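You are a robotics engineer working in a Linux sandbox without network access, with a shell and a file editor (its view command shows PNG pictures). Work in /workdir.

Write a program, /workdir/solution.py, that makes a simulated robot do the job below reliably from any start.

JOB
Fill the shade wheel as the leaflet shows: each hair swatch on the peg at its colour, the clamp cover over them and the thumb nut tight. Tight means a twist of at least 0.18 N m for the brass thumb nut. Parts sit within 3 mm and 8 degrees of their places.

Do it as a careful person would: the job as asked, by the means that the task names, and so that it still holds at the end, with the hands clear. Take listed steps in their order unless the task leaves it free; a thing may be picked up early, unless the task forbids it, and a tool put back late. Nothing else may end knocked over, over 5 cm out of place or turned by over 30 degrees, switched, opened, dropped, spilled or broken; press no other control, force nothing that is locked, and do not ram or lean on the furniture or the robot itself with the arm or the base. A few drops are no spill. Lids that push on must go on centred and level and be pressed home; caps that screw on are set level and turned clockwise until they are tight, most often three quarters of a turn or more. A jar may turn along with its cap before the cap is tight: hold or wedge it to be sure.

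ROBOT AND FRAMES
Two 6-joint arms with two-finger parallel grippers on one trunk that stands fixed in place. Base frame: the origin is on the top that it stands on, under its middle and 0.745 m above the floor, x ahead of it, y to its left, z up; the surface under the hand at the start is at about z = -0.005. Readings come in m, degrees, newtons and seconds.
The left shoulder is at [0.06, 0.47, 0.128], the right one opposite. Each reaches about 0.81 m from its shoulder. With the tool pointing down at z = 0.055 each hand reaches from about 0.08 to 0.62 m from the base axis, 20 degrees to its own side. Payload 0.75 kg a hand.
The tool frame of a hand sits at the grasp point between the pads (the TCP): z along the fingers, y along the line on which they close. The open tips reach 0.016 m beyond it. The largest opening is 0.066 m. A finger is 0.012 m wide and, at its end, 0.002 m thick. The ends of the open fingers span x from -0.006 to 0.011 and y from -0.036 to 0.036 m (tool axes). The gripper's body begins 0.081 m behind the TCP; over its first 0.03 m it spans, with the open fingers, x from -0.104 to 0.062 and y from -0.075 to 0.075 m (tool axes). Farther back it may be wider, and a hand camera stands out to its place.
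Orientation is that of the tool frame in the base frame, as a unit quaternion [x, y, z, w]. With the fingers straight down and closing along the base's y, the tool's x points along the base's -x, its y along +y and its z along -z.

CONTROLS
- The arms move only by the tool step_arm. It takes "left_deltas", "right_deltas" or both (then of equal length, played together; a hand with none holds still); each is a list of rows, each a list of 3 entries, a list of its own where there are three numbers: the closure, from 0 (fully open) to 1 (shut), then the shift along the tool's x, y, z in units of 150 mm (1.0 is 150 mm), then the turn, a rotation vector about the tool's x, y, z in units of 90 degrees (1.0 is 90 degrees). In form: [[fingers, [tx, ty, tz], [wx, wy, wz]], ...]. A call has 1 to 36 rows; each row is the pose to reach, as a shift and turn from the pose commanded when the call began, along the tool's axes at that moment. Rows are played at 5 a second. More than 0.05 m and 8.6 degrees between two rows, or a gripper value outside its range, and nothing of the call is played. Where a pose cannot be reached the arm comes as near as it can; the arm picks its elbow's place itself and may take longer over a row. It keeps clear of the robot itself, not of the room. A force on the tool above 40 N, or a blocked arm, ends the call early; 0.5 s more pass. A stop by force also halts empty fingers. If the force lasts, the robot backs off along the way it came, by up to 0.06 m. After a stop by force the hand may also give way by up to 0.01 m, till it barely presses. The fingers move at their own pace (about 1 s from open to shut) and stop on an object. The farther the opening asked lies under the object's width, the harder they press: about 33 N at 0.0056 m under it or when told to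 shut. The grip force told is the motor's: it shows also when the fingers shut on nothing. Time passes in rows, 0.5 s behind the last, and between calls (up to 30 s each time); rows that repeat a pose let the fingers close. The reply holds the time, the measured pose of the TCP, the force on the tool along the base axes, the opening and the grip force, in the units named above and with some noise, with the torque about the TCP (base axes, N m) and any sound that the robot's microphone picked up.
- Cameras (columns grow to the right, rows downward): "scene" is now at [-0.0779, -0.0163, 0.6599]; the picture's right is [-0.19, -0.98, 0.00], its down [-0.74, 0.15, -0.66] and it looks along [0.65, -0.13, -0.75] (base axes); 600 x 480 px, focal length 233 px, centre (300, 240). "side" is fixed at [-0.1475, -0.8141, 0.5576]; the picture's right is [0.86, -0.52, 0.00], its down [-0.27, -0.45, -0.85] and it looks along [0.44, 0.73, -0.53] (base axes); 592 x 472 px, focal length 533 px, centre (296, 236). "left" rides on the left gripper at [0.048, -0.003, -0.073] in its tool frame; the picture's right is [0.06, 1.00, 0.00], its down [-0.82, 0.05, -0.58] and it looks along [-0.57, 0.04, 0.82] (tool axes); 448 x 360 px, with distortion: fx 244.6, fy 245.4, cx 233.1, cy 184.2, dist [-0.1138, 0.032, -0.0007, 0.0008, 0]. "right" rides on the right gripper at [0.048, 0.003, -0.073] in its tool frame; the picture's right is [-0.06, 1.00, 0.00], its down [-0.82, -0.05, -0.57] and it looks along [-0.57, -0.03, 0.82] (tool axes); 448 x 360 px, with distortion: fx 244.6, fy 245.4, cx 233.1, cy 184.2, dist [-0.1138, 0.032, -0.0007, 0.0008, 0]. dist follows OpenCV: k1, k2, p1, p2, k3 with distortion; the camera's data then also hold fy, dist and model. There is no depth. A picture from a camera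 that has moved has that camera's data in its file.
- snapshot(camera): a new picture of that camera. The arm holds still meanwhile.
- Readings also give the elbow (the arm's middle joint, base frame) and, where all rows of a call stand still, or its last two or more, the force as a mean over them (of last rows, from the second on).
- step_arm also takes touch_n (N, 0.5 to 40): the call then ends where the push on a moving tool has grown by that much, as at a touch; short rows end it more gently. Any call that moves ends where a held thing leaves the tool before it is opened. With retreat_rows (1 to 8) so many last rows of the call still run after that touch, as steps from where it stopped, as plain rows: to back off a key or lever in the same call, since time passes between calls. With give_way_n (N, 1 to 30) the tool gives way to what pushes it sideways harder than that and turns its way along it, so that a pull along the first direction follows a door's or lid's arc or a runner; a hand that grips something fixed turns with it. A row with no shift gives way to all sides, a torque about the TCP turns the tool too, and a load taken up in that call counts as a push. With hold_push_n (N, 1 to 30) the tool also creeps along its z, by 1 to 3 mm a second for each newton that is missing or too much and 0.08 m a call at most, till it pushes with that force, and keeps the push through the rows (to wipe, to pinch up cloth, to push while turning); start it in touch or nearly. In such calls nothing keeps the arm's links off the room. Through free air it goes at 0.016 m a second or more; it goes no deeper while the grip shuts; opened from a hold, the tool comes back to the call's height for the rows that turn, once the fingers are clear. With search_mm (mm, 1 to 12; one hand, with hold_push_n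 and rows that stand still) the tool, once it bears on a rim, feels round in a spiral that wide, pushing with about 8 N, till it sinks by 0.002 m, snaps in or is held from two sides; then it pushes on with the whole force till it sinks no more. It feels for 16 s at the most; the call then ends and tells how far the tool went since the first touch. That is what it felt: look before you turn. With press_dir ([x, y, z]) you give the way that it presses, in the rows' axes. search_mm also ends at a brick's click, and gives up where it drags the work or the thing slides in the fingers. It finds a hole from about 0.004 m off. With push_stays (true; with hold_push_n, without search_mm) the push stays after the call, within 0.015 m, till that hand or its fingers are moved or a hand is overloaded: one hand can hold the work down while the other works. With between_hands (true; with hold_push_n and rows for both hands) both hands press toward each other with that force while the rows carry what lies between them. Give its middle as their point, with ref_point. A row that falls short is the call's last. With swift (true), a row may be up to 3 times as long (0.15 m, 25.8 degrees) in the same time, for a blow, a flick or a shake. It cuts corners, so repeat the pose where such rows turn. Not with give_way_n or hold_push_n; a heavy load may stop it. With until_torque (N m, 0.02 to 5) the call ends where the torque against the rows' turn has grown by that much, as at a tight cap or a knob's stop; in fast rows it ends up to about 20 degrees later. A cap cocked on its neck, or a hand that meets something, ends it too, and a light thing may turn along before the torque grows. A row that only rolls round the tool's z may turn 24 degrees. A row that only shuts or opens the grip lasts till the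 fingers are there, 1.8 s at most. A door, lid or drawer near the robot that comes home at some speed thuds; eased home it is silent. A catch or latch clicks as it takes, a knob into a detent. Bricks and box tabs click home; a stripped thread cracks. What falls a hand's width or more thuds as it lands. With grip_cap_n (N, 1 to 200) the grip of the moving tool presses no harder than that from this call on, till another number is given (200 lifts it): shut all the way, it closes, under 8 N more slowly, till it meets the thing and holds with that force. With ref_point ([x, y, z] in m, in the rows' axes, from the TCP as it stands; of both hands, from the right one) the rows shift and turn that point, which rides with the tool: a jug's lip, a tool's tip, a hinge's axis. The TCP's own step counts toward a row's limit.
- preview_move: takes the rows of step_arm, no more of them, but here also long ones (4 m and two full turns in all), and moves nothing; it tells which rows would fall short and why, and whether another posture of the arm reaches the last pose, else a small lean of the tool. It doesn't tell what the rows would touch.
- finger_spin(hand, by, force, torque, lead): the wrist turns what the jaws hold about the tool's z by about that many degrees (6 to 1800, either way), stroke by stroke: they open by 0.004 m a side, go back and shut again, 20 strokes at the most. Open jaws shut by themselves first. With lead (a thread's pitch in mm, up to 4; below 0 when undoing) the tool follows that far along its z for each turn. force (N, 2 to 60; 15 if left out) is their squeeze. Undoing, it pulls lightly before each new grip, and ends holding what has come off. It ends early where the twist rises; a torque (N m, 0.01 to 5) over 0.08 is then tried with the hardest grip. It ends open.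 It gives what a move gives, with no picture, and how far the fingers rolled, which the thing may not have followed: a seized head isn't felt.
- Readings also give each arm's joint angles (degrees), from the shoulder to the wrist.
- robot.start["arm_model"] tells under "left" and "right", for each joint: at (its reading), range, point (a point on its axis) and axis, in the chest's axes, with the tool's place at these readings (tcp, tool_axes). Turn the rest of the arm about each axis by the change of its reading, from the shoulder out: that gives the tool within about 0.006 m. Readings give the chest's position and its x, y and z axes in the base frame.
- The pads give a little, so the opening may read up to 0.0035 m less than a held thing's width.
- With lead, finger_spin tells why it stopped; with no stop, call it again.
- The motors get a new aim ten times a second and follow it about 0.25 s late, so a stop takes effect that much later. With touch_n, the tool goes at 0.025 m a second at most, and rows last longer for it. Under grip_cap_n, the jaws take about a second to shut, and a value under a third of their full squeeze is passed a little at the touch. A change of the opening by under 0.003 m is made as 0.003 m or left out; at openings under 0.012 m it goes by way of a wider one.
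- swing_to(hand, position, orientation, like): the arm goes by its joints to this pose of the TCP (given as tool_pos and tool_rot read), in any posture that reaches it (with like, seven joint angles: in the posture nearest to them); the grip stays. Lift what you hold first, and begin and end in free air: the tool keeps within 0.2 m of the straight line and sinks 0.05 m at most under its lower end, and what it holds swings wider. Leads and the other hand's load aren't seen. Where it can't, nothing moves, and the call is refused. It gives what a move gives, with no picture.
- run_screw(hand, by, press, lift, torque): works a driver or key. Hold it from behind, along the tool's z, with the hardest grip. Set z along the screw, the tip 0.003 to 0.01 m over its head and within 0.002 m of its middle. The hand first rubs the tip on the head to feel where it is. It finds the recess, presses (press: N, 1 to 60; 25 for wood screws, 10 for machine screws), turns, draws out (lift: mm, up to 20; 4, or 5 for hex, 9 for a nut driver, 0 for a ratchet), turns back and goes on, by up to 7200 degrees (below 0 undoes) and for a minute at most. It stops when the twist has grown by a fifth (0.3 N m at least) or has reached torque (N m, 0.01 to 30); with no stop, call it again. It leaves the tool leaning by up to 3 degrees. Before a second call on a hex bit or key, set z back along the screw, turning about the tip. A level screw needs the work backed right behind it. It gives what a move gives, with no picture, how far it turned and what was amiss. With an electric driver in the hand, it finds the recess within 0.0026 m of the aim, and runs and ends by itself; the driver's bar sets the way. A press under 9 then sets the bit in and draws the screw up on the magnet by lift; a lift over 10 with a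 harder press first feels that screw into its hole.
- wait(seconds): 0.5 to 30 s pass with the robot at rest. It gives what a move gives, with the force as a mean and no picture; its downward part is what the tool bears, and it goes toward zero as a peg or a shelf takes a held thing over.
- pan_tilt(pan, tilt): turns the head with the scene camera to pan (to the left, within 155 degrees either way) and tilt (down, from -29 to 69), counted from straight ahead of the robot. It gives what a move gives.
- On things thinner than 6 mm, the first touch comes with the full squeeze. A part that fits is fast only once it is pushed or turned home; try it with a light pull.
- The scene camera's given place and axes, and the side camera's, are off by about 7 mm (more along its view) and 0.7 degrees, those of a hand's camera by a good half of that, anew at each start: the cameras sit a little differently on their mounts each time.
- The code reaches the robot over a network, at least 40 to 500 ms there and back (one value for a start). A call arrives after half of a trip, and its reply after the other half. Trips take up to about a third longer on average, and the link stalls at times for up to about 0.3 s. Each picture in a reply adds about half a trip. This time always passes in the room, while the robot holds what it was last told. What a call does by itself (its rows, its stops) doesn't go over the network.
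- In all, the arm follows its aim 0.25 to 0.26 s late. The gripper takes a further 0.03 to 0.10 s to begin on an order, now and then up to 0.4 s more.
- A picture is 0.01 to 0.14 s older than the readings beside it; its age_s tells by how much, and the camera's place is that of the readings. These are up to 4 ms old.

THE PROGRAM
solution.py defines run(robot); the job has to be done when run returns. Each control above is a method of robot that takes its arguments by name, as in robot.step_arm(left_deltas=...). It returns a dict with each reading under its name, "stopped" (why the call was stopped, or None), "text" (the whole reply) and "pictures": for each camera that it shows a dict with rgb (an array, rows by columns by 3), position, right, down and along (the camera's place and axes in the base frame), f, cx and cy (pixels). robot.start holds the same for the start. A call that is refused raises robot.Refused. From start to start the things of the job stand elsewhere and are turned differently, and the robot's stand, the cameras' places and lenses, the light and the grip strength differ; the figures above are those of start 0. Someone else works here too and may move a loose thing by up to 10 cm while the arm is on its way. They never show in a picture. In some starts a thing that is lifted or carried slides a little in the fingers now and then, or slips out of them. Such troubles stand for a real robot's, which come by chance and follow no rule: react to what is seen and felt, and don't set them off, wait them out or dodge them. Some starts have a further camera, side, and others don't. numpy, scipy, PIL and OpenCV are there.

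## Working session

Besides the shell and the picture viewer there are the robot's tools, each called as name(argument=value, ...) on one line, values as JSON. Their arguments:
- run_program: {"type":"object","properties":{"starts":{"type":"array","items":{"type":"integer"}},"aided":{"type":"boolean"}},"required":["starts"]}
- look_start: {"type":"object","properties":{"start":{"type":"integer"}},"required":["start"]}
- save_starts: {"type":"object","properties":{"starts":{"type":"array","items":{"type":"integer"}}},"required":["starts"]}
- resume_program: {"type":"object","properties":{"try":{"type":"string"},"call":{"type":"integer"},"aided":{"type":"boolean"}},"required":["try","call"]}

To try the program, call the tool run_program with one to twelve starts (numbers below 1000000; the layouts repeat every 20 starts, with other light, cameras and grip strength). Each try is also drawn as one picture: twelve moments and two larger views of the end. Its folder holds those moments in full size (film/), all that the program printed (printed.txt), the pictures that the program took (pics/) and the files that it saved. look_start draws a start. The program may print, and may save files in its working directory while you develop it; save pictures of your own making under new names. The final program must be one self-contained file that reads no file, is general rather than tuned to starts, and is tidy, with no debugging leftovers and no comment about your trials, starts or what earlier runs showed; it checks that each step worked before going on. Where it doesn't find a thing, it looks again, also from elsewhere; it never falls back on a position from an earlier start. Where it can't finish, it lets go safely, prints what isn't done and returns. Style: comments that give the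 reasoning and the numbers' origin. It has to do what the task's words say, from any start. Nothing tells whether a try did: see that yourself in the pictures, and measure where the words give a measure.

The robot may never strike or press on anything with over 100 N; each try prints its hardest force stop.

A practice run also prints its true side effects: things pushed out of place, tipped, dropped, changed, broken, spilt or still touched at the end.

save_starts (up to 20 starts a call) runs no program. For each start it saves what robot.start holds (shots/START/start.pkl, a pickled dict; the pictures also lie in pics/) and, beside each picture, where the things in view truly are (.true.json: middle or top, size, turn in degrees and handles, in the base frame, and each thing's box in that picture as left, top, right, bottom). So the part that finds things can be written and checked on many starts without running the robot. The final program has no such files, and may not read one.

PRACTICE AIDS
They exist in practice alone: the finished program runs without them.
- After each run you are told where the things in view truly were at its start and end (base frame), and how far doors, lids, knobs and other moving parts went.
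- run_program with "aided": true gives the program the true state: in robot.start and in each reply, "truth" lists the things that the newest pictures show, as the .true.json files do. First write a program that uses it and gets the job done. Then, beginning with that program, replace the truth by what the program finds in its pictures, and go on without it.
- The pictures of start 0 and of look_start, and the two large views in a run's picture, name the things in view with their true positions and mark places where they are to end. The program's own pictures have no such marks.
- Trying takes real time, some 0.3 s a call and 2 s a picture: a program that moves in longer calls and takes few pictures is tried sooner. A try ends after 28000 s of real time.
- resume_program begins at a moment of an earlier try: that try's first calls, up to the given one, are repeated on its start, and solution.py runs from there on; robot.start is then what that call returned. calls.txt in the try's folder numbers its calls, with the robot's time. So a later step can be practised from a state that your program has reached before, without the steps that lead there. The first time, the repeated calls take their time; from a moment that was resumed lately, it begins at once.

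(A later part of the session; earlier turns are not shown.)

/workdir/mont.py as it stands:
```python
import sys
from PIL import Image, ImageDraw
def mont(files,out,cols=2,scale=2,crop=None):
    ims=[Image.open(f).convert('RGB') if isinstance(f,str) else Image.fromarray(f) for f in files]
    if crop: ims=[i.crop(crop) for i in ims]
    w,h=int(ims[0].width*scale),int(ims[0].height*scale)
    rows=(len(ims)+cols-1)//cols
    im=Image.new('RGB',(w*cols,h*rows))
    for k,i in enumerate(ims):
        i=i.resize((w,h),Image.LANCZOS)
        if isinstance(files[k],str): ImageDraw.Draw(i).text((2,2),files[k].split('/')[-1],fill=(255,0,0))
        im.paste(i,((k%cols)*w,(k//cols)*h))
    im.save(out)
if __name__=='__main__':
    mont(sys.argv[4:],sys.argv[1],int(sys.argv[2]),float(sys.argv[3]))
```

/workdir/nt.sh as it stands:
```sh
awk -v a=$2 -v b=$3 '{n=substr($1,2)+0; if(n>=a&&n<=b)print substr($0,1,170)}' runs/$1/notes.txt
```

run_program(starts=[3050,13060,14061,15062,16063,17064])

```text
start 3050: the program ran to its end; ended at 835 s after 561 calls; force stops 0; side effects: none; picture: runs/042_start3050/film.png
truly, at the start (base frame, m): shade wheel stand middle [0.315, 0.013, 0.034], turned -12.0 degrees; red hair swatch middle [0.236, -0.236, 0.012], turned 0.0 degrees; orange hair swatch middle [0.236, -0.386, 0.012], turned 0.0 degrees; yellow hair swatch middle [0.228, 0.289, 0.012], turned -9.0 degrees; green hair swatch middle [0.236, -0.436, 0.012], turned 0.0 degrees; teal hair swatch middle [0.251, 0.438, 0.012], turned -9.0 degrees; blue hair swatch middle [0.212, 0.191, 0.012], turned -9.0 degrees; purple hair swatch middle [0.236, -0.286, 0.012], turned 0.0 degrees; pink hair swatch middle [0.235, 0.339, 0.012], turned -9.0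 degrees; white hair swatch middle [0.236, -0.186, 0.012], turned 0.0 degrees; grey hair swatch middle [0.236, -0.336, 0.012], turned 0.0 degrees; brown hair swatch middle [0.243, 0.388, 0.012], turned -9.0 degrees; black hair swatch middle [0.22, 0.24, 0.012], turned -9.0 degrees; clamp cover middle [0.34, 0.237, 0.009], turned -99.0 degrees; brass thumb nut middle [0.342, -0.223, 0.009], turned 163.0 degrees; shade wheel leaflet middle [0.573, -0.008, 0.128], turned -91.0 degrees
truly, at the end (base frame, m): shade wheel stand middle [0.313, 0.016, 0.034], turned -19.0 degrees; red hair swatch middle [0.338, 0.088, 0.043], turned 71.0 degrees; orange hair swatch middle [0.371, 0.067, 0.043], turned 41.0 degrees; yellow hair swatch middle [0.389, 0.03, 0.043], turned 11.0 degrees; green hair swatch middle [0.385, -0.01, 0.043], turned -20.0 degrees; teal hair swatch middle [0.364, -0.042, 0.043], turned -49.0 degrees; blue hair swatch middle [0.328, -0.06, 0.043], turned -79.0 degrees; purple hair swatch middle [0.288, -0.057, 0.043], turned -109.0 degrees; pink hair swatch middle [0.255, -0.034, 0.043], turned -140.0 degrees; white hair swatch middle [0.237, 0.0, 0.043], turned -169.0 degrees; grey hair swatch middle [0.24, 0.041, 0.043], turned 162.0 degrees; brown hair swatch middle [0.263, 0.074, 0.043], turned 131.0 degrees; black hair swatch middle [0.298, 0.091, 0.043], turned 101.0 degrees; clamp cover middle [0.313, 0.016, 0.055], turned -134.0 degrees; brass thumb nut middle [0.313, 0.016, 0.071], turned -17.0 degrees; green parts board middle [0.289, -0.311, 0.002], turned -90.0 degrees
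Done: the wheel is filled and clamped tight.

start 13060: the program ran to its end; ended at 2551 s after 1541 calls; force stops 0; side effects: none; picture: runs/042_start13060/film.png
truly, at the start (base frame, m): shade wheel stand middle [0.273, -0.068, 0.035], turned 86.0 degrees; red hair swatch middle [0.265, -0.307, 0.013], turned -7.0 degrees; orange hair swatch middle [0.247, -0.456, 0.013], turned -7.0 degrees; yellow hair swatch middle [0.29, 0.218, 0.013], turned -4.0 degrees; green hair swatch middle [0.242, -0.506, 0.013], turned -7.0 degrees; teal hair swatch middle [0.3, 0.368, 0.013], turned -4.0 degrees; blue hair swatch middle [0.284, 0.119, 0.013], turned -4.0 degrees; purple hair swatch middle [0.259, -0.357, 0.013], turned -7.0 degrees; pink hair swatch middle [0.293, 0.268, 0.013], turned -4.0 degrees; white hair swatch middle [0.27, -0.258, 0.013], turned -7.0 degrees; grey hair swatch middle [0.253, -0.407, 0.013], turned -7.0 degrees; brown hair swatch middle [0.296, 0.318, 0.013], turned -4.0 degrees; black hair swatch middle [0.287, 0.169, 0.013], turned -4.0 degrees; clamp cover middle [0.407, 0.176, 0.01], turned -94.0 degrees; brass thumb nut middle [0.381, -0.336, 0.01], turned -97.0 degrees; cream parts board middle [0.345, 0.24, 0.002], turned -94.0 degrees
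truly, at the end (base frame, m): shade wheel stand middle [0.271, -0.069, 0.035], turned 88.0 degrees; red hair swatch middle [0.195, -0.067, 0.044], turned 178.0 degrees; orange hair swatch middle [0.209, -0.009, 0.0], turned -133.0 degrees; yellow hair swatch middle [0.236, -0.001, 0.044], turned 116.0 degrees; green hair swatch middle [0.274, 0.007, 0.044], turned 88.0 degrees; teal hair swatch middle [0.313, -0.004, 0.044], turned 58.0 degrees; blue hair swatch middle [0.339, -0.033, 0.044], turned 29.0 degrees; purple hair swatch middle [0.349, -0.071, 0.044], turned -1.0 degrees; pink hair swatch middle [0.337, -0.109, 0.044], turned -31.0 degrees; white hair swatch middle [0.307, -0.137, 0.044], turned -62.0 degrees; grey hair swatch middle [0.269, -0.146, 0.044], turned -92.0 degrees; brown hair swatch middle [0.231, -0.135, 0.044], turned -122.0 degrees; black hair swatch middle [0.204, -0.105, 0.044], turned -152.0 degrees; clamp cover middle [0.407, 0.176, 0.01], turned -94.0 degrees; brass thumb nut middle [0.381, -0.336, 0.01], turned -97.0 degrees; green parts board middle [0.309, -0.388, 0.002], turned -97.0 degrees
blue swatch: it isn't where it was
blue swatch: it isn't where it was
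blue swatch: it isn't where it was
blue swatch: it isn't in the fingers as it should be
orange swatch: it isn't where it was
orange swatch: it isn't where it was
orange swatch: it wasn't found
orange swatch: it isn't where it was
orange swatch: it isn't where it was
blue swatch: it isn't in the fingers as it should be
blue swatch: it isn't in the fingers as it should be
blue swatch: it isn't in the fingers as it should be
blue swatch: it isn't in the fingers as it should be
blue swatch: it isn't in the fingers as it should be
orange swatch: it isn't where it was
orange swatch: it wasn't found
orange swatch: it isn't where it was
orange swatch: it isn't where it was
orange swatch: it isn't where it was
blue swatch: it isn't in the fingers as it should be
blue swatch: it isn't in the fingers as it should be
blue swatch: it isn't in the fingers as it should be
blue swatch: it isn't in the fingers as it should be
blue swatch: it isn't in the fingers as it should be
orange swatch: it wasn't found
orange swatch: it or its seat is out of reach
orange swatch: it or its seat is out of reach
orange swatch: it wasn't found
orange swatch: it wasn't found
Giving up: not all swatches are on their pegs
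Not done: the orange swatch isn't in its place; the clamp cover isn't in its place; the thumb nut isn't in its place; the thumb nut isn't tight

start 14061: the program ran to its end; ended at 705 s after 588 calls; force stops 0; side effects: none; picture: runs/042_start14061/film.png
truly, at the start (base frame, m): shade wheel stand middle [0.352, -0.015, 0.029], turned 104.0 degrees; red hair swatch middle [0.276, -0.224, 0.007], turned -11.0 degrees; orange hair swatch middle [0.248, -0.372, 0.007], turned -11.0 degrees; yellow hair swatch middle [0.319, 0.262, 0.007], turned -6.0 degrees; green hair swatch middle [0.238, -0.421, 0.007], turned -11.0 degrees; teal hair swatch middle [0.335, 0.411, 0.007], turned -6.0 degrees; blue hair swatch middle [0.308, 0.162, 0.007], turned -6.0 degrees; purple hair swatch middle [0.266, -0.273, 0.007], turned -11.0 degrees; pink hair swatch middle [0.324, 0.311, 0.007], turned -6.0 degrees; white hair swatch middle [0.285, -0.175, 0.007], turned -11.0 degrees; grey hair swatch middle [0.257, -0.322, 0.007], turned -11.0 degrees; brown hair swatch middle [0.33, 0.361, 0.007], turned -6.0 degrees; black hair swatch middle [0.313, 0.212, 0.007], turned -6.0 degrees; clamp cover middle [0.419, 0.183, 0.004], turned -6.0 degrees; brass thumb nut middle [0.38, -0.24, 0.004], turned -65.0 degrees; cream parts board middle [0.374, 0.281, -0.003], turned -96.0 degrees
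truly, at the end (base frame, m): shade wheel stand middle [0.352, -0.015, 0.029], turned 104.0 degrees; red hair swatch middle [0.278, -0.035, 0.038], turned -165.0 degrees; orange hair swatch middle [0.278, 0.006, 0.038], turned 164.0 degrees; yellow hair swatch middle [0.299, 0.04, 0.038], turned 134.0 degrees; green hair swatch middle [0.333, 0.059, 0.038], turned 104.0 degrees; teal hair swatch middle [0.374, 0.059, 0.038], turned 74.0 degrees; blue hair swatch middle [0.407, 0.039, 0.038], turned 44.0 degrees; purple hair swatch middle [0.427, 0.003, 0.038], turned 14.0 degrees; pink hair swatch middle [0.427, -0.037, 0.038], turned -16.0 degrees; white hair swatch middle [0.407, -0.071, 0.038], turned -46.0 degrees; grey hair swatch middle [0.371, -0.09, 0.038], turned -76.0 degrees; brown hair swatch middle [0.239, -0.041, -0.006], turned -109.0 degrees; black hair swatch middle [0.297, -0.069, 0.038], turned -136.0 degrees; clamp cover middle [0.419, 0.183, 0.004], turned -6.0 degrees; brass thumb nut middle [0.38, -0.24, 0.004], turned -65.0 degrees; green parts board middle [0.314, -0.308, -0.003], turned -101.0 degrees
brown swatch: it isn't where it was
brown swatch: it isn't where it was
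brown swatch: it isn't where it was
brown swatch: it isn't where it was
brown swatch: it isn't where it was
brown swatch: it isn't where it was
brown swatch: it isn't where it was
brown swatch: it isn't where it was
brown swatch: it isn't where it was
brown swatch: it isn't where it was
brown swatch: it isn't where it was
brown swatch: it isn't where it was
brown swatch: it isn't where it was
brown swatch: it isn't where it was
brown swatch: it isn't where it was
brown swatch: it isn't where it was
brown swatch: it isn't where it was
brown swatch: it isn't where it was
brown swatch: it isn't where it was
Giving up: not all swatches are on their pegs
Not done: the brown swatch isn't in its place; the clamp cover isn't in its place; the thumb nut isn't in its place; the thumb nut isn't tight

start 15062: the program ran to its end; ended at 761 s after 549 calls; force stops 0; side effects: none; picture: runs/042_start15062/film.png
truly, at the start (base frame, m): shade wheel stand middle [0.261, -0.065, 0.039], turned 67.0 degrees; red hair swatch middle [0.258, -0.277, 0.017], turned -2.0 degrees; orange hair swatch middle [0.254, -0.427, 0.017], turned -2.0 degrees; yellow hair swatch middle [0.302, 0.23, 0.017], turned -11.0 degrees; green hair swatch middle [0.252, -0.476, 0.017], turned -2.0 degrees; teal hair swatch middle [0.331, 0.377, 0.017], turned -11.0 degrees; blue hair swatch middle [0.283, 0.132, 0.017], turned -11.0 degrees; purple hair swatch middle [0.257, -0.327, 0.017], turned -2.0 degrees; pink hair swatch middle [0.312, 0.279, 0.017], turned -11.0 degrees; white hair swatch middle [0.26, -0.227, 0.017], turned -2.0 degrees; grey hair swatch middle [0.255, -0.377, 0.017], turned -2.0 degrees; brown hair swatch middle [0.322, 0.328, 0.017], turned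 -11.0 degrees; black hair swatch middle [0.293, 0.181, 0.017], turned -11.0 degrees; clamp cover middle [0.413, 0.173, 0.014], turned -101.0 degrees; brass thumb nut middle [0.392, -0.3, 0.014], turned -117.0 degrees; cream parts board middle [0.359, 0.244, 0.006], turned -101.0 degrees
truly, at the end (base frame, m): shade wheel stand middle [0.263, -0.068, 0.039], turned 61.0 degrees; red hair swatch middle [0.196, -0.031, 0.048], turned 151.0 degrees; orange hair swatch middle [0.222, -0.003, 0.048], turned 123.0 degrees; yellow hair swatch middle [0.261, 0.009, 0.048], turned 91.0 degrees; green hair swatch middle [0.3, -0.001, 0.048], turned 61.0 degrees; teal hair swatch middle [0.329, -0.028, 0.048], turned 31.0 degrees; blue hair swatch middle [0.34, -0.066, 0.048], turned 1.0 degrees; purple hair swatch middle [0.33, -0.105, 0.048], turned -29.0 degrees; pink hair swatch middle [0.303, -0.134, 0.048], turned -59.0 degrees; white hair swatch middle [0.265, -0.145, 0.048], turned -88.0 degrees; grey hair swatch middle [0.226, -0.136, 0.048], turned -118.0 degrees; brown hair swatch middle [0.197, -0.108, 0.048], turned -149.0 degrees; black hair swatch middle [0.186, -0.071, 0.048], turned -178.0 degrees; clamp cover middle [0.263, -0.069, 0.06], turned -21.0 degrees; brass thumb nut middle [0.263, -0.068, 0.076], turned -114.0 degrees; green parts board middle [0.309, -0.353, 0.006], turned -92.0 degrees
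Done: the wheel is filled and clamped tight.

start 16063: the program ran to its end; ended at 824 s after 650 calls; force stops 0; side effects: none; picture: runs/042_start16063/film.png
truly, at the start (base frame, m): shade wheel stand middle [0.309, -0.119, 0.033], turned -176.0 degrees; red hair swatch middle [0.261, -0.309, 0.011], turned -5.0 degrees; orange hair swatch middle [0.248, -0.458, 0.011], turned -5.0 degrees; yellow hair swatch middle [0.302, 0.217, 0.011], turned -13.0 degrees; green hair swatch middle [0.244, -0.508, 0.011], turned -5.0 degrees; teal hair swatch middle [0.334, 0.364, 0.011], turned -13.0 degrees; blue hair swatch middle [0.28, 0.12, 0.011], turned -13.0 degrees; purple hair swatch middle [0.256, -0.358, 0.011], turned -5.0 degrees; pink hair swatch middle [0.312, 0.266, 0.011], turned -13.0 degrees; white hair swatch middle [0.265, -0.259, 0.011], turned -5.0 degrees; grey hair swatch middle [0.252, -0.408, 0.011], turned -5.0 degrees; brown hair swatch middle [0.323, 0.315, 0.011], turned -13.0 degrees; black hair swatch middle [0.291, 0.169, 0.011], turned -13.0 degrees; clamp cover middle [0.415, 0.119, 0.008], turned -126.0 degrees; brass thumb nut middle [0.397, -0.292, 0.008], turned 34.0 degrees; cream parts board middle [0.359, 0.23, 0.0], turned -103.0 degrees
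truly, at the end (base frame, m): shade wheel stand middle [0.309, -0.123, 0.033], turned 179.0 degrees; red hair swatch middle [0.308, -0.2, 0.042], turned -90.0 degrees; orange hair swatch middle [0.27, -0.189, 0.042], turned -122.0 degrees; yellow hair swatch middle [0.242, -0.161, 0.042], turned -151.0 degrees; green hair swatch middle [0.232, -0.122, 0.042], turned 179.0 degrees; teal hair swatch middle [0.243, -0.084, 0.042], turned 149.0 degrees; blue hair swatch middle [0.272, -0.056, 0.042], turned 119.0 degrees; purple hair swatch middle [0.311, -0.046, 0.042], turned 89.0 degrees; pink hair swatch middle [0.349, -0.057, 0.042], turned 59.0 degrees; white hair swatch middle [0.376, -0.086, 0.042], turned 29.0 degrees; grey hair swatch middle [0.387, -0.124, 0.042], turned -1.0 degrees; brown hair swatch middle [0.375, -0.163, 0.042], turned -31.0 degrees; black hair swatch middle [0.347, -0.191, 0.042], turned -61.0 degrees; clamp cover middle [0.309, -0.123, 0.054], turned -76.0 degrees; brass thumb nut middle [0.309, -0.123, 0.07], turned 13.0 degrees; green parts board middle [0.307, -0.388, 0.0], turned -95.0 degrees
Done: the wheel is filled and clamped tight.

start 17064: the program ran to its end; ended at 605 s after 546 calls; force stops 0; side effects: none; picture: runs/042_start17064/film.png
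truly, at the start (base frame, m): shade wheel stand middle [0.292, -0.049, 0.036], turned 165.0 degrees; red hair swatch middle [0.286, -0.264, 0.014], turned 7.0 degrees; orange hair swatch middle [0.303, -0.413, 0.014], turned 7.0 degrees; yellow hair swatch middle [0.226, 0.214, 0.014], turned 9.0 degrees; green hair swatch middle [0.309, -0.463, 0.014], turned 7.0 degrees; teal hair swatch middle [0.203, 0.362, 0.014], turned 9.0 degrees; blue hair swatch middle [0.242, 0.115, 0.014], turned 9.0 degrees; purple hair swatch middle [0.292, -0.314, 0.014], turned 7.0 degrees; pink hair swatch middle [0.219, 0.264, 0.014], turned 9.0 degrees; white hair swatch middle [0.28, -0.214, 0.014], turned 7.0 degrees; grey hair swatch middle [0.298, -0.363, 0.014], turned 7.0 degrees; brown hair swatch middle [0.211, 0.313, 0.014], turned 9.0 degrees; black hair swatch middle [0.234, 0.165, 0.014], turned 9.0 degrees; clamp cover middle [0.349, 0.198, 0.011], turned -81.0 degrees; brass thumb nut middle [0.379, -0.228, 0.011], turned 18.0 degrees; cream parts board middle [0.275, 0.247, 0.003], turned -81.0 degrees
truly, at the end (base frame, m): shade wheel stand middle [0.292, -0.052, 0.036], turned 162.0 degrees; red hair swatch middle [0.268, -0.125, 0.045], turned -108.0 degrees; orange hair swatch middle [0.235, -0.103, 0.045], turned -138.0 degrees; yellow hair swatch middle [0.217, -0.067, 0.045], turned -168.0 degrees; green hair swatch middle [0.22, -0.027, 0.045], turned 161.0 degrees; teal hair swatch middle [0.242, 0.006, 0.045], turned 131.0 degrees; blue hair swatch middle [0.278, 0.024, 0.045], turned 101.0 degrees; purple hair swatch middle [0.317, 0.021, 0.045], turned 71.0 degrees; pink hair swatch middle [0.35, 0.0, 0.045], turned 42.0 degrees; white hair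 swatch middle [0.368, -0.037, 0.045], turned 11.0 degrees; grey hair swatch middle [0.366, -0.076, 0.045], turned -18.0 degrees; brown hair swatch middle [0.343, -0.11, 0.045], turned -49.0 degrees; black hair swatch middle [0.308, -0.127, 0.045], turned -78.0 degrees; clamp cover middle [0.293, -0.052, 0.057], turned 50.0 degrees; brass thumb nut middle [0.292, -0.052, 0.073], turned -7.0 degrees; green parts board middle [0.347, -0.332, 0.003], turned -83.0 degrees
Done: the wheel is filled and clamped tight.
```

```bash
cd /workdir; grep -n "SETBACK\|plan \|REFUSED\|STOP" runs/042_start13060/notes.txt | cut -c1-130 | head -50; echo; grep -n "SETBACK\|plan \|REFUSED\|STOP" runs/042_start14061/notes.txt | cut -c1-130 | head -24
```

```text
34:[33 70s] plan red swatch 0.00 0.00 0.00
52:[56 97s] plan orange swatch 0.00 0.00 0.00
77:[84 131s] plan yellow swatch 3.00 0.00 0.04
96:[109 162s] plan green swatch 1.31 0.00 0.00
116:[136 195s] plan teal swatch 0.57 0.00 0.19
138:[165 228s] plan blue swatch 5.62 0.00 0.15
148:[185 256s] plan blue swatch 0.40 0.00 0.15
151:[190 265s] SETBACK blue swatch it isn't where it was
152:[191 267s] plan blue swatch 5.62 0.00 0.15
157:[196 275s] SETBACK blue swatch it isn't where it was
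163:[205 291s] plan blue swatch 0.35 0.20 0.15
166:[209 300s] SETBACK blue swatch it isn't where it was
169:[214 306s] plan blue swatch 0.37 0.22 0.15
176:[227 324s] SETBACK blue swatch it isn't in the fingers as it should be
179:[238 340s] plan purple swatch 0.00 0.00 0.00
197:[261 366s] plan pink swatch 6.74 0.00 0.00
207:[281 393s] plan pink swatch 0.10 0.00 0.00
225:[306 424s] plan white swatch 0.00 0.00 0.00
243:[330 452s] plan grey swatch 0.00 0.00 0.00
261:[354 480s] plan brown swatch 6.91 0.00 1.29
271:[374 507s] plan brown swatch 1.97 0.00 1.29
289:[399 539s] plan black swatch 7.00 0.00 0.00
300:[420 568s] plan black swatch 0.10 0.00 0.00
349:[487 672s] SETBACK orange swatch it isn't where it was
355:[517 729s] SETBACK orange swatch it isn't where it was
357:[584 859s] SETBACK orange swatch it wasn't found
362:[651 994s] SETBACK orange swatch it isn't where it was
368:[705 1099s] SETBACK orange swatch it isn't where it was
369:[706 1100s] plan blue swatch 0.87 0.62 0.15
376:[720 1120s] SETBACK blue swatch it isn't in the fingers as it should be
379:[731 1135s] plan blue swatch 0.85 0.61 0.15
386:[744 1150s] SETBACK blue swatch it isn't in the fingers as it should be
389:[755 1166s] plan blue swatch 0.87 0.62 0.15
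396:[768 1181s] SETBACK blue swatch it isn't in the fingers as it should be
399:[779 1197s] plan blue swatch 0.88 0.63 0.15
406:[792 1212s] SETBACK blue swatch it isn't in the fingers as it should be
409:[803 1228s] plan blue swatch 0.86 0.62 0.15
416:[816 1243s] SETBACK blue swatch it isn't in the fingers as it should be
442:[860 1315s] SETBACK orange swatch it isn't where it was
443:[927 1445s] SETBACK orange swatch it wasn't found
447:[994 1578s] SETBACK orange swatch it isn't where it was
453:[1048 1683s] SETBACK orange swatch it isn't where it was
458:[1078 1740s] SETBACK orange swatch it isn't where it was
459:[1079 1742s] plan blue swatch 0.90 0.64 0.15
466:[1093 1761s] SETBACK blue swatch it isn't in the fingers as it should be
469:[1104 1776s] plan blue swatch 0.90 0.65 0.15
476:[1117 1791s] SETBACK blue swatch it isn't in the fingers as it should be
479:[1128 1807s] plan blue swatch 0.90 0.64 0.15
486:[1141 1822s] SETBACK blue swatch it isn't in the fingers as it should be
489:[1152 1838s] plan blue swatch 0.90 0.65 0.15

34:[33 62s] plan red swatch 0.00 0.00 0.00
55:[59 87s] plan orange swatch 0.58 0.00 0.02
79:[87 116s] plan yellow swatch 0.00 0.00 0.00
101:[114 141s] plan green swatch 18.65 0.03 0.00
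111:[134 165s] plan green swatch 0.00 0.00 0.00
132:[162 195s] plan teal swatch 0.08 0.00 0.04
151:[187 219s] plan blue swatch 2.54 0.02 2.29
169:[211 241s] plan purple swatch 3.36 0.00 2.40
187:[236 266s] plan pink swatch 5.62 0.00 2.63
205:[261 290s] plan white swatch 1.20 0.04 1.06
228:[292 320s] plan grey swatch 0.00 0.00 0.00
247:[317 344s] plan brown swatch 6.28 0.00 0.00
257:[337 366s] plan brown swatch 0.00 0.00 0.00
260:[342 375s] SETBACK brown swatch it isn't where it was
262:[348 383s] plan brown swatch inf 2.65 0.00
267:[353 392s] SETBACK brown swatch it isn't where it was
269:[358 397s] plan brown swatch inf 2.95 0.00
274:[363 406s] SETBACK brown swatch it isn't where it was
277:[368 412s] plan brown swatch inf 2.76 0.00
282:[373 420s] SETBACK brown swatch it isn't where it was
283:[374 422s] plan black swatch 5.40 0.00 0.03
293:[393 444s] plan black swatch 0.03 0.00 0.03
338:[430 482s] plan brown swatch inf 2.71 0.00
343:[435 491s] SETBACK brown swatch it isn't where it was
```

```bash
cd /workdir && ./nt.sh 042_start13060 56 90; echo; ./nt.sh 042_start13060 165 227; echo; ./nt.sh 042_start14061 317 363
```

```text
[56 97s] wheel [-0.21 -0.07  0.12 -0.11  0.05  0.06] [0.98] 111
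[56 97s] SEATED red swatch [-0.46 -0.15  0.01 -0.24  0.32 -0.37] 1.00 61
[56 97s] plan orange swatch 0.00 0.00 0.00
[56 97s]   grasp right (28.5, 5, False)
[60 103s] relocate [0.04 0.79 1.83 0.05 0.07 0.04] 1.00 61 61 0.08 9.24
[62 105s] relocate [-0.01 -0.08  0.16  0.00  0.07 -0.06] 0.98 120 119 0.41 9.40
[63 107s]    at 11.11 [-0.08  0.16 -0.19] [ 1.60 -0.40  7.90] 219.21
[66 109s] held [-0.05  0.31 -0.10 -0.06  0.40 -0.35] 0.93 40 41 11.00
[70 116s] held [ 0.11 -0.01  0.12 -0.03  0.29  0.14] 0.95 41 41 11.00
[70 116s] wheel [ 0.22  0.09  0.40 -0.00 -0.03 -0.01] [0.97] 139
[72 118s] held [ 0.06 -0.03 -0.03 -0.04 -0.07  0.04] 1.00 43 42 11.00
[72 118s] wheel [-0.27 -0.08  0.28 -0.02  0.02 -0.02] [0.96] 114
[73 119s]    at 50.03 [ 0.20 -0.34  0.52] [0.80 5.40 6.70] 491.03
[74 120s]    at 44.03 [ 0.19 -0.18  0.21] [0.80 4.50 5.30] 489.42
[75 120s] held [-0.06  0.05 -0.05 -0.08 -0.00 -0.08] 1.00 43 43 11.00
[75 120s] wheel [-0.12  0.07  0.30 -0.01  0.02 -0.03] [0.95] 109
[75 120s] THREAD [ 0.34  0.06  3.23 -0.13  0.10 -0.19]
[76 122s]    at 41.05 [-0.00 -0.24 -0.03] [0.90 7.10 8.80] 488.89
[80 125s] wheel [ 0.28 -0.12  0.36  0.03 -0.03  0.08] [0.98] 137
[80 125s] SEATED orange swatch [-0.46 -0.19  1.28 -0.24  0.95 -0.28] 0.98 60
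[84 131s] sighting Swatch [256.78 321.06   9.97   0.03  -0.01  -3.68] [('brown ', 0.9), ('orange', 27.6)] 0.20
[84 131s] sighting Swatch [243.74 120.49   7.53  -0.27  -0.03  -2.98] [('blue s', 0.5), ('teal s', 59.7)] 0.14
[84 131s] sighting Swatch [259.94 371.08   8.86   0.03  -0.11  -4.00] [('teal s', 0.7), ('blue s', 95.7)] 0.16
[84 131s] sighting Swatch [247.00 170.97   7.85  -0.23  -0.00  -3.35] [('black ', 1.1), ('grey s', 15.6)] 0.17
[84 131s] sighting Swatch [253.36 270.86   7.81   0.00  -0.07  -4.14] [('pink s', 1.1), ('brown ', 27.3)] 0.13
[84 131s] sighting Swatch [250.03 220.53   6.85   0.02   0.02  -3.86] [('yellow', 0.9), ('orange', 29.7)] 0.13
[84 131s] sighting Swatch [363.66 105.94   4.39  -0.04  -0.03 171.60] [('blue s', 0.6), ('teal s', 59.9)] 0.05
[84 131s] plan yellow swatch 3.00 0.00 0.04
[84 131s]   grasp left (28.5, 30, False)
[87 136s] relocate [-0.30  0.85  1.96 -0.00 -0.11  0.16] 0.98 60 60 0.06 8.81
[89 137s] relocate [ 0.14  0.01 -0.74  0.00 -0.15 -0.00] 0.91 111 113 0.47 8.07
[90 139s]    at 11.98 [ 0.63 -0.21  0.74] [-0.90 -0.60  5.70] 424.36

[165 228s] wheel [ 0.21 -0.15 -0.29  0.04  0.13 -0.11] [0.95] 197
[165 228s] SEATED teal swatch [ 0.14 -0.22  0.55  0.49  0.29 -0.53] 0.93 57
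[165 228s] plan blue swatch 5.62 0.00 0.15
[165 228s]   grasp left (28.5, 5, False)
[165 228s]   grasp right (28.5, -5, False)
[168 232s] meeting [113.23  35.27  -2.75   0.00   0.00  48.00] 0.56 279
[171 237s] relocate [-0.31  1.32  1.13  0.25  0.00 -0.63] 1.00 61 61 0.51 8.65
[173 239s] relocate [-0.02 -0.00 -0.01 -0.01  0.04  0.03] 0.98 119 119 0.46 8.64
[174 241s]    at 10.37 [-0.48 -0.26  0.18] [ 1.60 -1.00  5.60] 433.72
[177 243s] held [ 0.15 -0.03  0.03  0.00  0.16 -0.23] 1.00 43 43 11.00
[181 250s] held [ 0.01  0.04  0.12  0.00  0.22 -0.01] 1.00 43 43 11.00
[182 252s]    at 2.75 [-0.43 -0.19 -0.07] [ 1.60 -0.50  5.80] 416.09
[185 256s] plan blue swatch 0.40 0.00 0.15
[185 256s]   grasp right (28.5, -5, False)
[190 265s] relocate [0.00 0.00 0.00 0.00 0.00 0.00] 0.00 0 0 269.04 -2.75
[190 265s] SETBACK blue swatch it isn't where it was
[191 267s] plan blue swatch 5.62 0.00 0.15
[191 267s]   grasp left (28.5, 5, False)
[191 267s]   grasp right (28.5, -5, False)
[193 270s] meeting [113.23  35.27  -2.75   0.00   0.00  48.00] 0.56 278
[196 275s] relocate [ 3.73  3.76 10.96  0.01 -0.06  4.19] 0.23 14 15 197.28 15.35
[196 275s] SETBACK blue swatch it isn't where it was
[201 283s] sighting Swatch [246.99 171.56   8.60   0.02  -0.09  -3.77] [('black ', 1.7), ('grey s', 15.1)] 0.18
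[201 283s] sighting Swatch [253.46 272.52   7.00   0.23  -0.21  -3.66] [('pink s', 2.0), ('brown ', 25.5)] 0.14
[201 283s] sighting Cover [406.11 175.26   4.84   0.27  -0.01  -0.00] [('clamp ', 0.0), ('red sw', inf)] 0.20
[203 287s] sighting Cover [407.75 176.22   1.32  -0.05  -0.14   0.00] [('clamp ', 0.0), ('red sw', inf)] 0.21
[205 291s] sighting Swatch [127.04 -11.48   1.05   0.00  -0.05   5.36] [('blue s', 3.3), ('purple', 75.4)] 0.07
[205 291s] plan blue swatch 0.35 0.20 0.15
[205 291s]   grasp right (28.5, -5, False)
[209 300s] relocate [-0.88 -2.46 -5.10  0.00  0.05 -0.04] 0.88 50 48 58.19 -4.05
[209 300s] SETBACK blue swatch it isn't where it was
[214 306s] sighting Swatch [125.83 -14.58  -0.50  -0.02   0.01   5.20] [('blue s', 1.1), ('purple', 64.6)] 0.11
[214 306s] sighting Swatch [125.67 -14.79   0.82  -0.02   0.09   5.20] [('blue s', 0.8), ('teal s', 65.1)] 0.11
[214 306s] plan blue swatch 0.37 0.22 0.15
[214 306s]   grasp right (28.5, -5, False)
[217 312s] relocate [ 0.72  0.76 -5.02  0.01 -0.06 -0.01] 0.89 51 52 27.79 -4.21
[219 314s] relocate [ 0.21 -0.01  0.13 -0.02  0.15  0.01] 0.90 110 108 9.72 -4.07
[220 316s]    at -2.43 [0.27 0.60 0.44] [-0.50  5.00  7.20] 471.74
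[223 318s] held [-0.23  0.32 -0.07 -0.13  0.11 -0.24] 0.98 44 44 11.00
[227 324s] held [ 2.80 -0.55  7.21  0.22  4.95  0.20] 0.48 14 20 11.00
[227 324s] SETBACK blue swatch it isn't in the fingers as it should be

[317 344s] wheel [ 0.06 -0.36  0.42 -0.02  0.02  0.05] [0.96] 165
[317 344s] SEATED grey swatch [-0.25  0.13  0.84  0.05  0.09 -0.70] 0.95 58
[317 344s] plan brown swatch 6.28 0.00 0.00
[317 344s]   grasp left (28.5, 5, False)
[317 344s]   grasp right (28.5, 5, False)
[320 347s] meeting [ 187.36   -1.49   -7.45   -0.00   -0.00 -144.00] 0.06 451
[323 350s] relocate [-0.73  0.56 -0.95 -0.03  0.09  0.24] 1.00 61 61 0.91 2.55
[325 352s] relocate [-0.03  0.07  0.21  0.01  0.08 -0.09] 1.00 122 122 0.25 2.76
[326 353s]    at 4.44 [ 0.31 -0.11 -0.71] [ 0.80 -2.20  6.10] 312.02
[329 355s] held [ 0.07 -0.12  0.32 -0.02  0.03 -0.54] 1.00 42 42 10.90
[333 362s] held [ 0.04 -0.03  0.31  0.07  0.33  0.09] 1.00 42 42 10.90
[334 363s]    at -1.95 [ 0.49 -1.71  0.24] [ 2.10 -3.00  6.00] 512.76
[337 366s] plan brown swatch 0.00 0.00 0.00
[337 366s]   grasp right (28.5, 5, False)
[342 375s] relocate [0.00 0.00 0.00 0.00 0.00 0.00] 0.00 0 0 23.89 -7.45
[342 375s] SETBACK brown swatch it isn't where it was
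[348 383s] sighting Swatch [ 252.85   -0.38   -2.17   -0.01   -0.08 -109.17] [('brown ', 0.8), ('orange', 21.8)] 0.14
[348 383s] plan brown swatch inf 2.65 0.00
[348 383s]   grasp right (69, 0, True)
[348 383s]   grasp right (28.5, 5, False)
[350 388s] meeting [202.36  -3.51  -7.45   0.00   0.00 144.00] 0.05 501
[353 392s] relocate [-1.54  2.42 -6.36 -0.06  0.06  0.66] 0.80 49 48 inf -8.53
[353 392s] SETBACK brown swatch it isn't where it was
[358 397s] sighting Swatch [ 255.27   -0.07   -5.22   -0.04   -0.02 -108.54] [('brown ', 1.0), ('orange', 18.9)] 0.14
[358 397s] plan brown swatch inf 2.95 0.00
[358 397s]   grasp right (69, 0, True)
[358 397s]   grasp right (28.5, 5, False)
[360 402s] meeting [202.36  -3.51  -7.45   0.00   0.00 144.00] 0.05 501
[363 406s] relocate [-0.66  0.25 -2.65  0.01  0.05 -0.14] 0.74 45 43 inf -7.86
[363 406s] SETBACK brown swatch it isn't where it was
```

```bash
cd /workdir && cat src/f_cell.py; sed -n '/^def spot_bare_table/,/^$/p' src/d_find.py
```

```text
# ------------------------------------------------------------------ the work place, calibrated

TRAVEL_HEIGHT = 145.0   # of the tool above the table: a held part passes 40 mm over the stud


class Cell:
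    """Both arms, the wheel and the leaflet: where they are, and how to get about among them."""

    def __init__(self, robot):
        self.robot = robot
        self.arms = [Arm(robot, hand) for hand in ("left", "right")]
        self.wheel = self.leaflet = None
        self.head_error = np.eye(4)     # the shift that puts the head camera's view right

    @property
    def table(self):
        return self.wheel[2, 3] - DISC_HEIGHT

    def clearance(self, tools):
        """The least distance of the gripper's body from the things around, for stacked poses."""
        body = carried(tools, BODY)
        x, y, z = np.moveaxis(moved(inv(self.wheel), body), -1, 0)
        behind, across, up = np.moveaxis(moved(inv(self.leaflet), body), -1, 0)
        return np.min([
            z + DISC_HEIGHT - 22,                                   # parts on their boards
            np.maximum(np.hypot(x, y) - 125, z - 8),                # swatches on the wheel
            np.maximum(np.hypot(x, y) - 20, z - STUD_HEIGHT),
            np.max([-behind, abs(across) - 220, up - 297], 0),
            norm(body[..., :2], axis=-1) - 45], 0).min(-1)          # the trunk

    def cost(self, arm, tools, margin=12.0):
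        """How awkward poses are for that arm; inf where it can't or mustn't go."""
        gap = self.clearance(tools) - margin
        return arm.strain(tools) + np.where(gap < 0, np.inf, (np.maximum(15 - gap, 0) / 10) ** 2)

    def rise(self, arm):
        """Go up to the height for travel, straight up at first to clear pins and neighbours."""
        tool = arm.tool()
        if tool[2, 3] < self.table + TRAVEL_HEIGHT - 15:
            top = arm.raised(tool, self.table + TRAVEL_HEIGHT)
            if norm((top - tool)[:2, 3]) > 1:
                arm.slide(arm.raised(tool, tool[2, 3] + 20))
            arm.slide(top)

    def travel(self, arm, goal):
        """Go to a pose in free air, with the other arm out of the way."""
        self.park(self.arms[arm is self.arms[0]])
        self.cross(arm, goal)

    def cross(self, arm, goal):
        """Swing there directly or, if that keeps clearer, by a higher and nearer pose, or with the
        wrist rolling first or last."""
        self.rise(arm)
        start, end = arm.inverse(arm.tool()), arm.inverse(goal)
        middle, routes = arm.forward((start + end) / 2), [[end]]
        for back, up in ((0, 40), (40, 40), (60, 90), (100, 120)):
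            via = arm.raised(shift(-back) @ middle, middle[2, 3] + up)
            if np.isfinite(arm.strain(via)):
                routes.append([arm.inverse(via), end])
        routes += [[np.r_[start[:5], end[5]], end], [np.r_[end[:5], start[5]], end]]

        def gap(route):
            path = arm.forward(np.linspace([start] + route[:-1], route, 20))
            return min(self.clearance(path).min(), path[..., 2, 3].min() - self.table - 100)

        enough = min(30, gap([start]) - 3, self.clearance(goal) - 3)
        best, *others = sorted(routes, key=lambda route: -min(gap(route), enough))
        for route in [best] + [other for other in others if gap(other) > 5]:
            with suppress(Refusal):     # the robot may find a way too near its own body
                for joints in route:
                    arm.swing(joints)
                return
        raise Setback(f"the {arm.hand} arm found no way there")

    @staticmethod
    def parking(arm):
        """Straight ahead of its shoulder, where the other arm never comes."""
        return shift(280, arm.shoulder[1], 220) @ DOWN

    def park(self, arm):
        if norm(arm.tool()[:3, 3] - self.parking(arm)[:3, 3]) > 70:
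            self.cross(arm, self.parking(arm))

    def viewpoints(self, arm, point, distance, slants):
        """Tool poses that show a point in the picture's upper half, clear of the fingers."""
        sight = turn("y", 17 * DEG) @ shift(*-arm.mount[:3, 3])
        return np.array([
            shift(*point) @ turn("z", side) @ turn("y", slant * DEG) @ shift(z=distance)
            @ turn("z", roll - side) @ DOWN @ sight
            for slant in slants for side in np.arange(0, 360, 45 if slant else 360) * DEG
            for roll in np.arange(0, 360, 20) * DEG])

    def look_at(self, arm, point, distance, margin=20.0, square=False):
        """Take a picture of a point, from as straight above and as near at hand as may be."""
        tools = self.viewpoints(arm, point, distance, (0, 15, 30, 45))
        slant = np.arccos(unit((tools @ arm.mount)[:, :3, 3] - point)[:, 2])
        way = norm(arm.inverse(tools) - arm.inverse(arm.tool()), axis=1)
        if square:
            way = 4 * abs(heading(tools @ DOWN))
        costs = self.cost(arm, tools, margin) + (slant / (25 * DEG)) ** 2 + 0.5 * way
        costs[tools[:, 2, 3] < self.table + TRAVEL_HEIGHT - 15] = np.inf
        if not np.isfinite(costs.min()):
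            raise Setback(f"the {arm.hand} hand can't look there")
        self.rise(arm)
        if 0 < arm.closure < 1:     # empty fingers go out of the view
            arm.grip(FULL_OPENING)
        self.travel(arm, tools[costs.argmin()])
        return arm.look()

    def overview(self):
        picture = Picture(self.robot.snapshot(camera="scene")["pictures"]["scene"])
        picture.camera = self.head_error @ picture.camera
        return picture

    def find_fixtures(self):
        """Find the wheel and the leaflet roughly with the head camera, the arms out of its view."""
        for direction in (None, (0, 55), (-20, 50), (20, 50)):
            if direction:
                self.robot.pan_tilt(pan=direction[0], tilt=direction[1])
            picture = self.overview()
            self.wheel, wheel_match = spot_wheel(picture, DISC_HEIGHT - 5)
            self.leaflet, leaflet_match = spot_leaflet(picture, -5)
            note("fixtures", vector_of(self.wheel), wheel_match, self.leaflet[:3, 3], leaflet_match)
            if wheel_match > 0.45 and leaflet_match > 0.5:
                return
        raise Setback("the wheel and its leaflet weren't found")

    def sight_wheel(self, picture):
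        """Fit the empty wheel in a picture whose camera may still be some degrees off."""
        guess = spot_wheel(picture, self.wheel[2, 3])[0]
        eye, fits = picture.camera[:3, 3], []
        for depth in (0, -12, 12, -24, 24):
            fit = Fit(wheel_shape(), [picture], shift(*depth * unit(guess[:3, 3] - eye)) @ guess,
                      spread(3, 5, 3, 2))
            fits.append(Fit(fit.shape, [picture], fit.pose, spread(2, 3, 2, 1)))
            if fits[-1].support > 0.8:
                break
        return max(fits, key=lambda fit: fit.count)

    def calibrate(self):
        """Calibrate both arms on the wheel, and begin anew if it was moved in the meantime."""
        for arm in self.arms:
            arm.swing(arm.inverse(shift(z=40) @ self.parking(arm)))
        self.find_fixtures()
        for _ in range(4):
            sights, before = [], self.wheel
            worked = all(self.calibrate_arm(arm, sights) for arm in self.arms)
            measured = self.wheel
            for arm in self.arms:
                self.park(arm)
            self.find_fixtures()
            if worked and norm((self.wheel - before)[:3, 3]) < 7:   # 2 px of the head camera
                self.head_error = shift(*(measured - self.wheel)[:3, 3])
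                self.wheel, self.leaflet = measured, self.head_error @ self.leaflet
                return
            for arm in self.arms:
                arm.offsets, arm.mount = np.zeros(6), arm.told_mount()
        raise Setback("the arms couldn't be calibrated on the wheel")

    def calibrate_arm(self, arm, sights):
        """Look at the wheel from six very different postures; tells whether all sights agree."""
        picture, used, greys = self.look_at(arm, self.wheel[:3, 3], 250, margin=45), [], []
        for _ in range(12):
            used.append(picture.joints)
            fit = self.sight_wheel(picture)
            note("sight", arm.hand, fit.support, fit.count, vector_of(inv(self.wheel) @ fit.pose) / U)
            show("cal", picture, fit)
            if fit.support > 0.65 and fit.count > 120:
                sights.append(Sight(arm, picture, fit))
                greys.append(sights[-1].grey / sights[-1].grey.mean())
                # The misfit settles as sights are added.
                if self.adjust(sights) > (3 if len(greys) == 6 else 6):
                    break
            if len(greys) == 6:
                arm.tint = np.median(greys, 0)
                return True
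            tools = self.viewpoints(arm, self.wheel[:3, 3], 215, (0, 20, 35))
            tools = tools[tools[:, 2, 3] > self.table + TRAVEL_HEIGHT]
            costs = self.cost(arm, tools, 35)
            if not np.isfinite(costs).any():
                break
            tools = tools[costs < costs.min() + 3.5]
            # The roll has three times the other joints' range here, so it counts a third.
            apart = (arm.inverse(tools)[:, None] - used) / (1, 1, 1, 1, 1, 3)
            self.travel(arm, tools[norm(apart, axis=2).min(1).argmax()])
            picture = arm.look()
        return False

    def adjust(self, sights):
        """Solve for the wheel's pose, joint offsets and mounts; gives the misfit in sigmas."""
        told = {arm: arm.told_mount() for arm in self.arms}

        def misses(unknowns):
            self.wheel = shift(*unknowns[:3]) @ turn("z", unknowns[3])
            rows = []
            for arm, (offsets, error) in zip(self.arms, unknowns[4:].reshape(2, 2, 6)):
                arm.offsets, arm.mount = offsets.copy(), told[arm] @ pose(error)
                rows += [offsets / JOINT_SPREAD, error / MOUNT_SPREAD]
            return np.concatenate(rows + [sight.misses(self.wheel) for sight in sights])

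        first = [self.wheel[:3, 3], [heading(self.wheel)]]
        for arm in self.arms:
            first += [arm.offsets, vector_of(inv(told[arm]) @ arm.mount)]
        best = least_squares(misses, np.concatenate(first), x_scale="jac", loss="soft_l1",
                             f_scale=3, ftol=1e-4, max_nfev=15).x
        note('misfit', np.sqrt(np.mean(misses(best) ** 2)))
        return np.sqrt(np.mean(misses(best) ** 2))


class Sight:
    """What one calibration picture tells: the wheel and the fingers as its camera saw them."""
    FLOOR = spread(0.2, 0.2, 0.07, 0.07)    # the arm model's own error

    def __init__(self, arm, picture, wheel):
        self.arm, self.joints = arm, picture.joints
        self.wheel = inv(picture.camera) @ wheel.pose
        slot = wheel.pose @ SLOTS[list(COLOURS).index("grey")]
        stripe = moved(slot, np.outer(range(60, 85, 3), X))
        self.grey = np.median(sample(picture.rgb, picture.pixels(stripe)), 0) + 1
        picture.hidden[:] = 0
        fingers = Fit(fingers_shape(FULL_OPENING), [picture], np.eye(4), MOUNT_SPREAD, arm.mount)
        self.fingers = inv(arm.mount) @ fingers.pose
        self.wheel_weight = self.weight(wheel.information, self.FLOOR)
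        # All pictures of an arm share the error of the fingers' outline, so each counts less.
        self.finger_weight = self.weight(fingers.information, 3 * self.FLOOR)
        self.finger_weight *= fingers.support > 0.7

    @staticmethod
    def weight(information, floor):
        covariance = inv(information + 1e-6 * np.eye(6)) + np.diag(floor ** 2)
        return inv(np.linalg.cholesky(covariance))

    def misses(self, wheel):
        camera = self.arm.forward(self.joints + self.arm.offsets) @ self.arm.mount
        return np.r_[self.wheel_weight @ vector_of(inv(wheel) @ camera @ self.wheel),
                     self.finger_weight @ vector_of(self.arm.mount @ self.fingers)]


def spot_bare_table(picture, table, radius):
    """Points with nothing but wood within that radius."""
    cell = 5
    colours, seen, points = plan_view(picture, table, cell)
    tone = np.log(cv2.blur(colours, (2, 2)) + 20)
    tone -= np.median(tone[seen], 0)    # most of the map is wood
    light = tone.mean(2)
    # The limits take in the wood's grain and soft shadows.
    bare = seen & (abs(light) < 0.45) & (norm(tone - light[..., None], axis=2) < 0.15)
    bare = np.pad(bare, 1).astype(np.uint8)
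    room = cell * cv2.distanceTransform(bare, cv2.DIST_L2, 5)[1:-1, 1:-1]
    return points[::3, ::3][room[::3, ::3] > radius]
```

```bash
cd /workdir && ls runs/042_start13060/dbg | sed -n '60,100p' | tr '\n' ' '; ls runs/042_start14061/dbg | grep -A3 0353; python3 mont.py v/a.png 3 0.45 runs/042_start13060/dbg/{0165_wheel,0190_part,0209_part,0217_part,0223_held,0227_held}.jpg runs/042_start14061/dbg/{0342_part,0353_part,0363_part}.jpg
```

```text
0151_held.jpg 0151_wheel.jpg 0153_held.jpg 0153_wheel.jpg 0160_held.jpg 0160_wheel.jpg 0165_seated.jpg 0165_wheel.jpg 0171_part.jpg 0173_part.jpg 0177_held.jpg 0181_held.jpg 0190_part.jpg 0196_part.jpg 0209_part.jpg 0217_part.jpg 0219_part.jpg 0223_held.jpg 0227_held.jpg 0233_held.jpg 0241_part.jpg 0243_part.jpg 0247_held.jpg 0251_held.jpg 0251_wheel.jpg 0253_held.jpg 0253_wheel.jpg 0256_held.jpg 0256_wheel.jpg 0261_seated.jpg 0261_wheel.jpg 0267_part.jpg 0269_part.jpg 0273_held.jpg 0277_held.jpg 0286_part.jpg 0288_part.jpg 0292_held.jpg 0296_held.jpg 0296_wheel.jpg 0298_held.jpg 0353_part.jpg
0363_part.jpg
0373_part.jpg
0379_part.jpg
```

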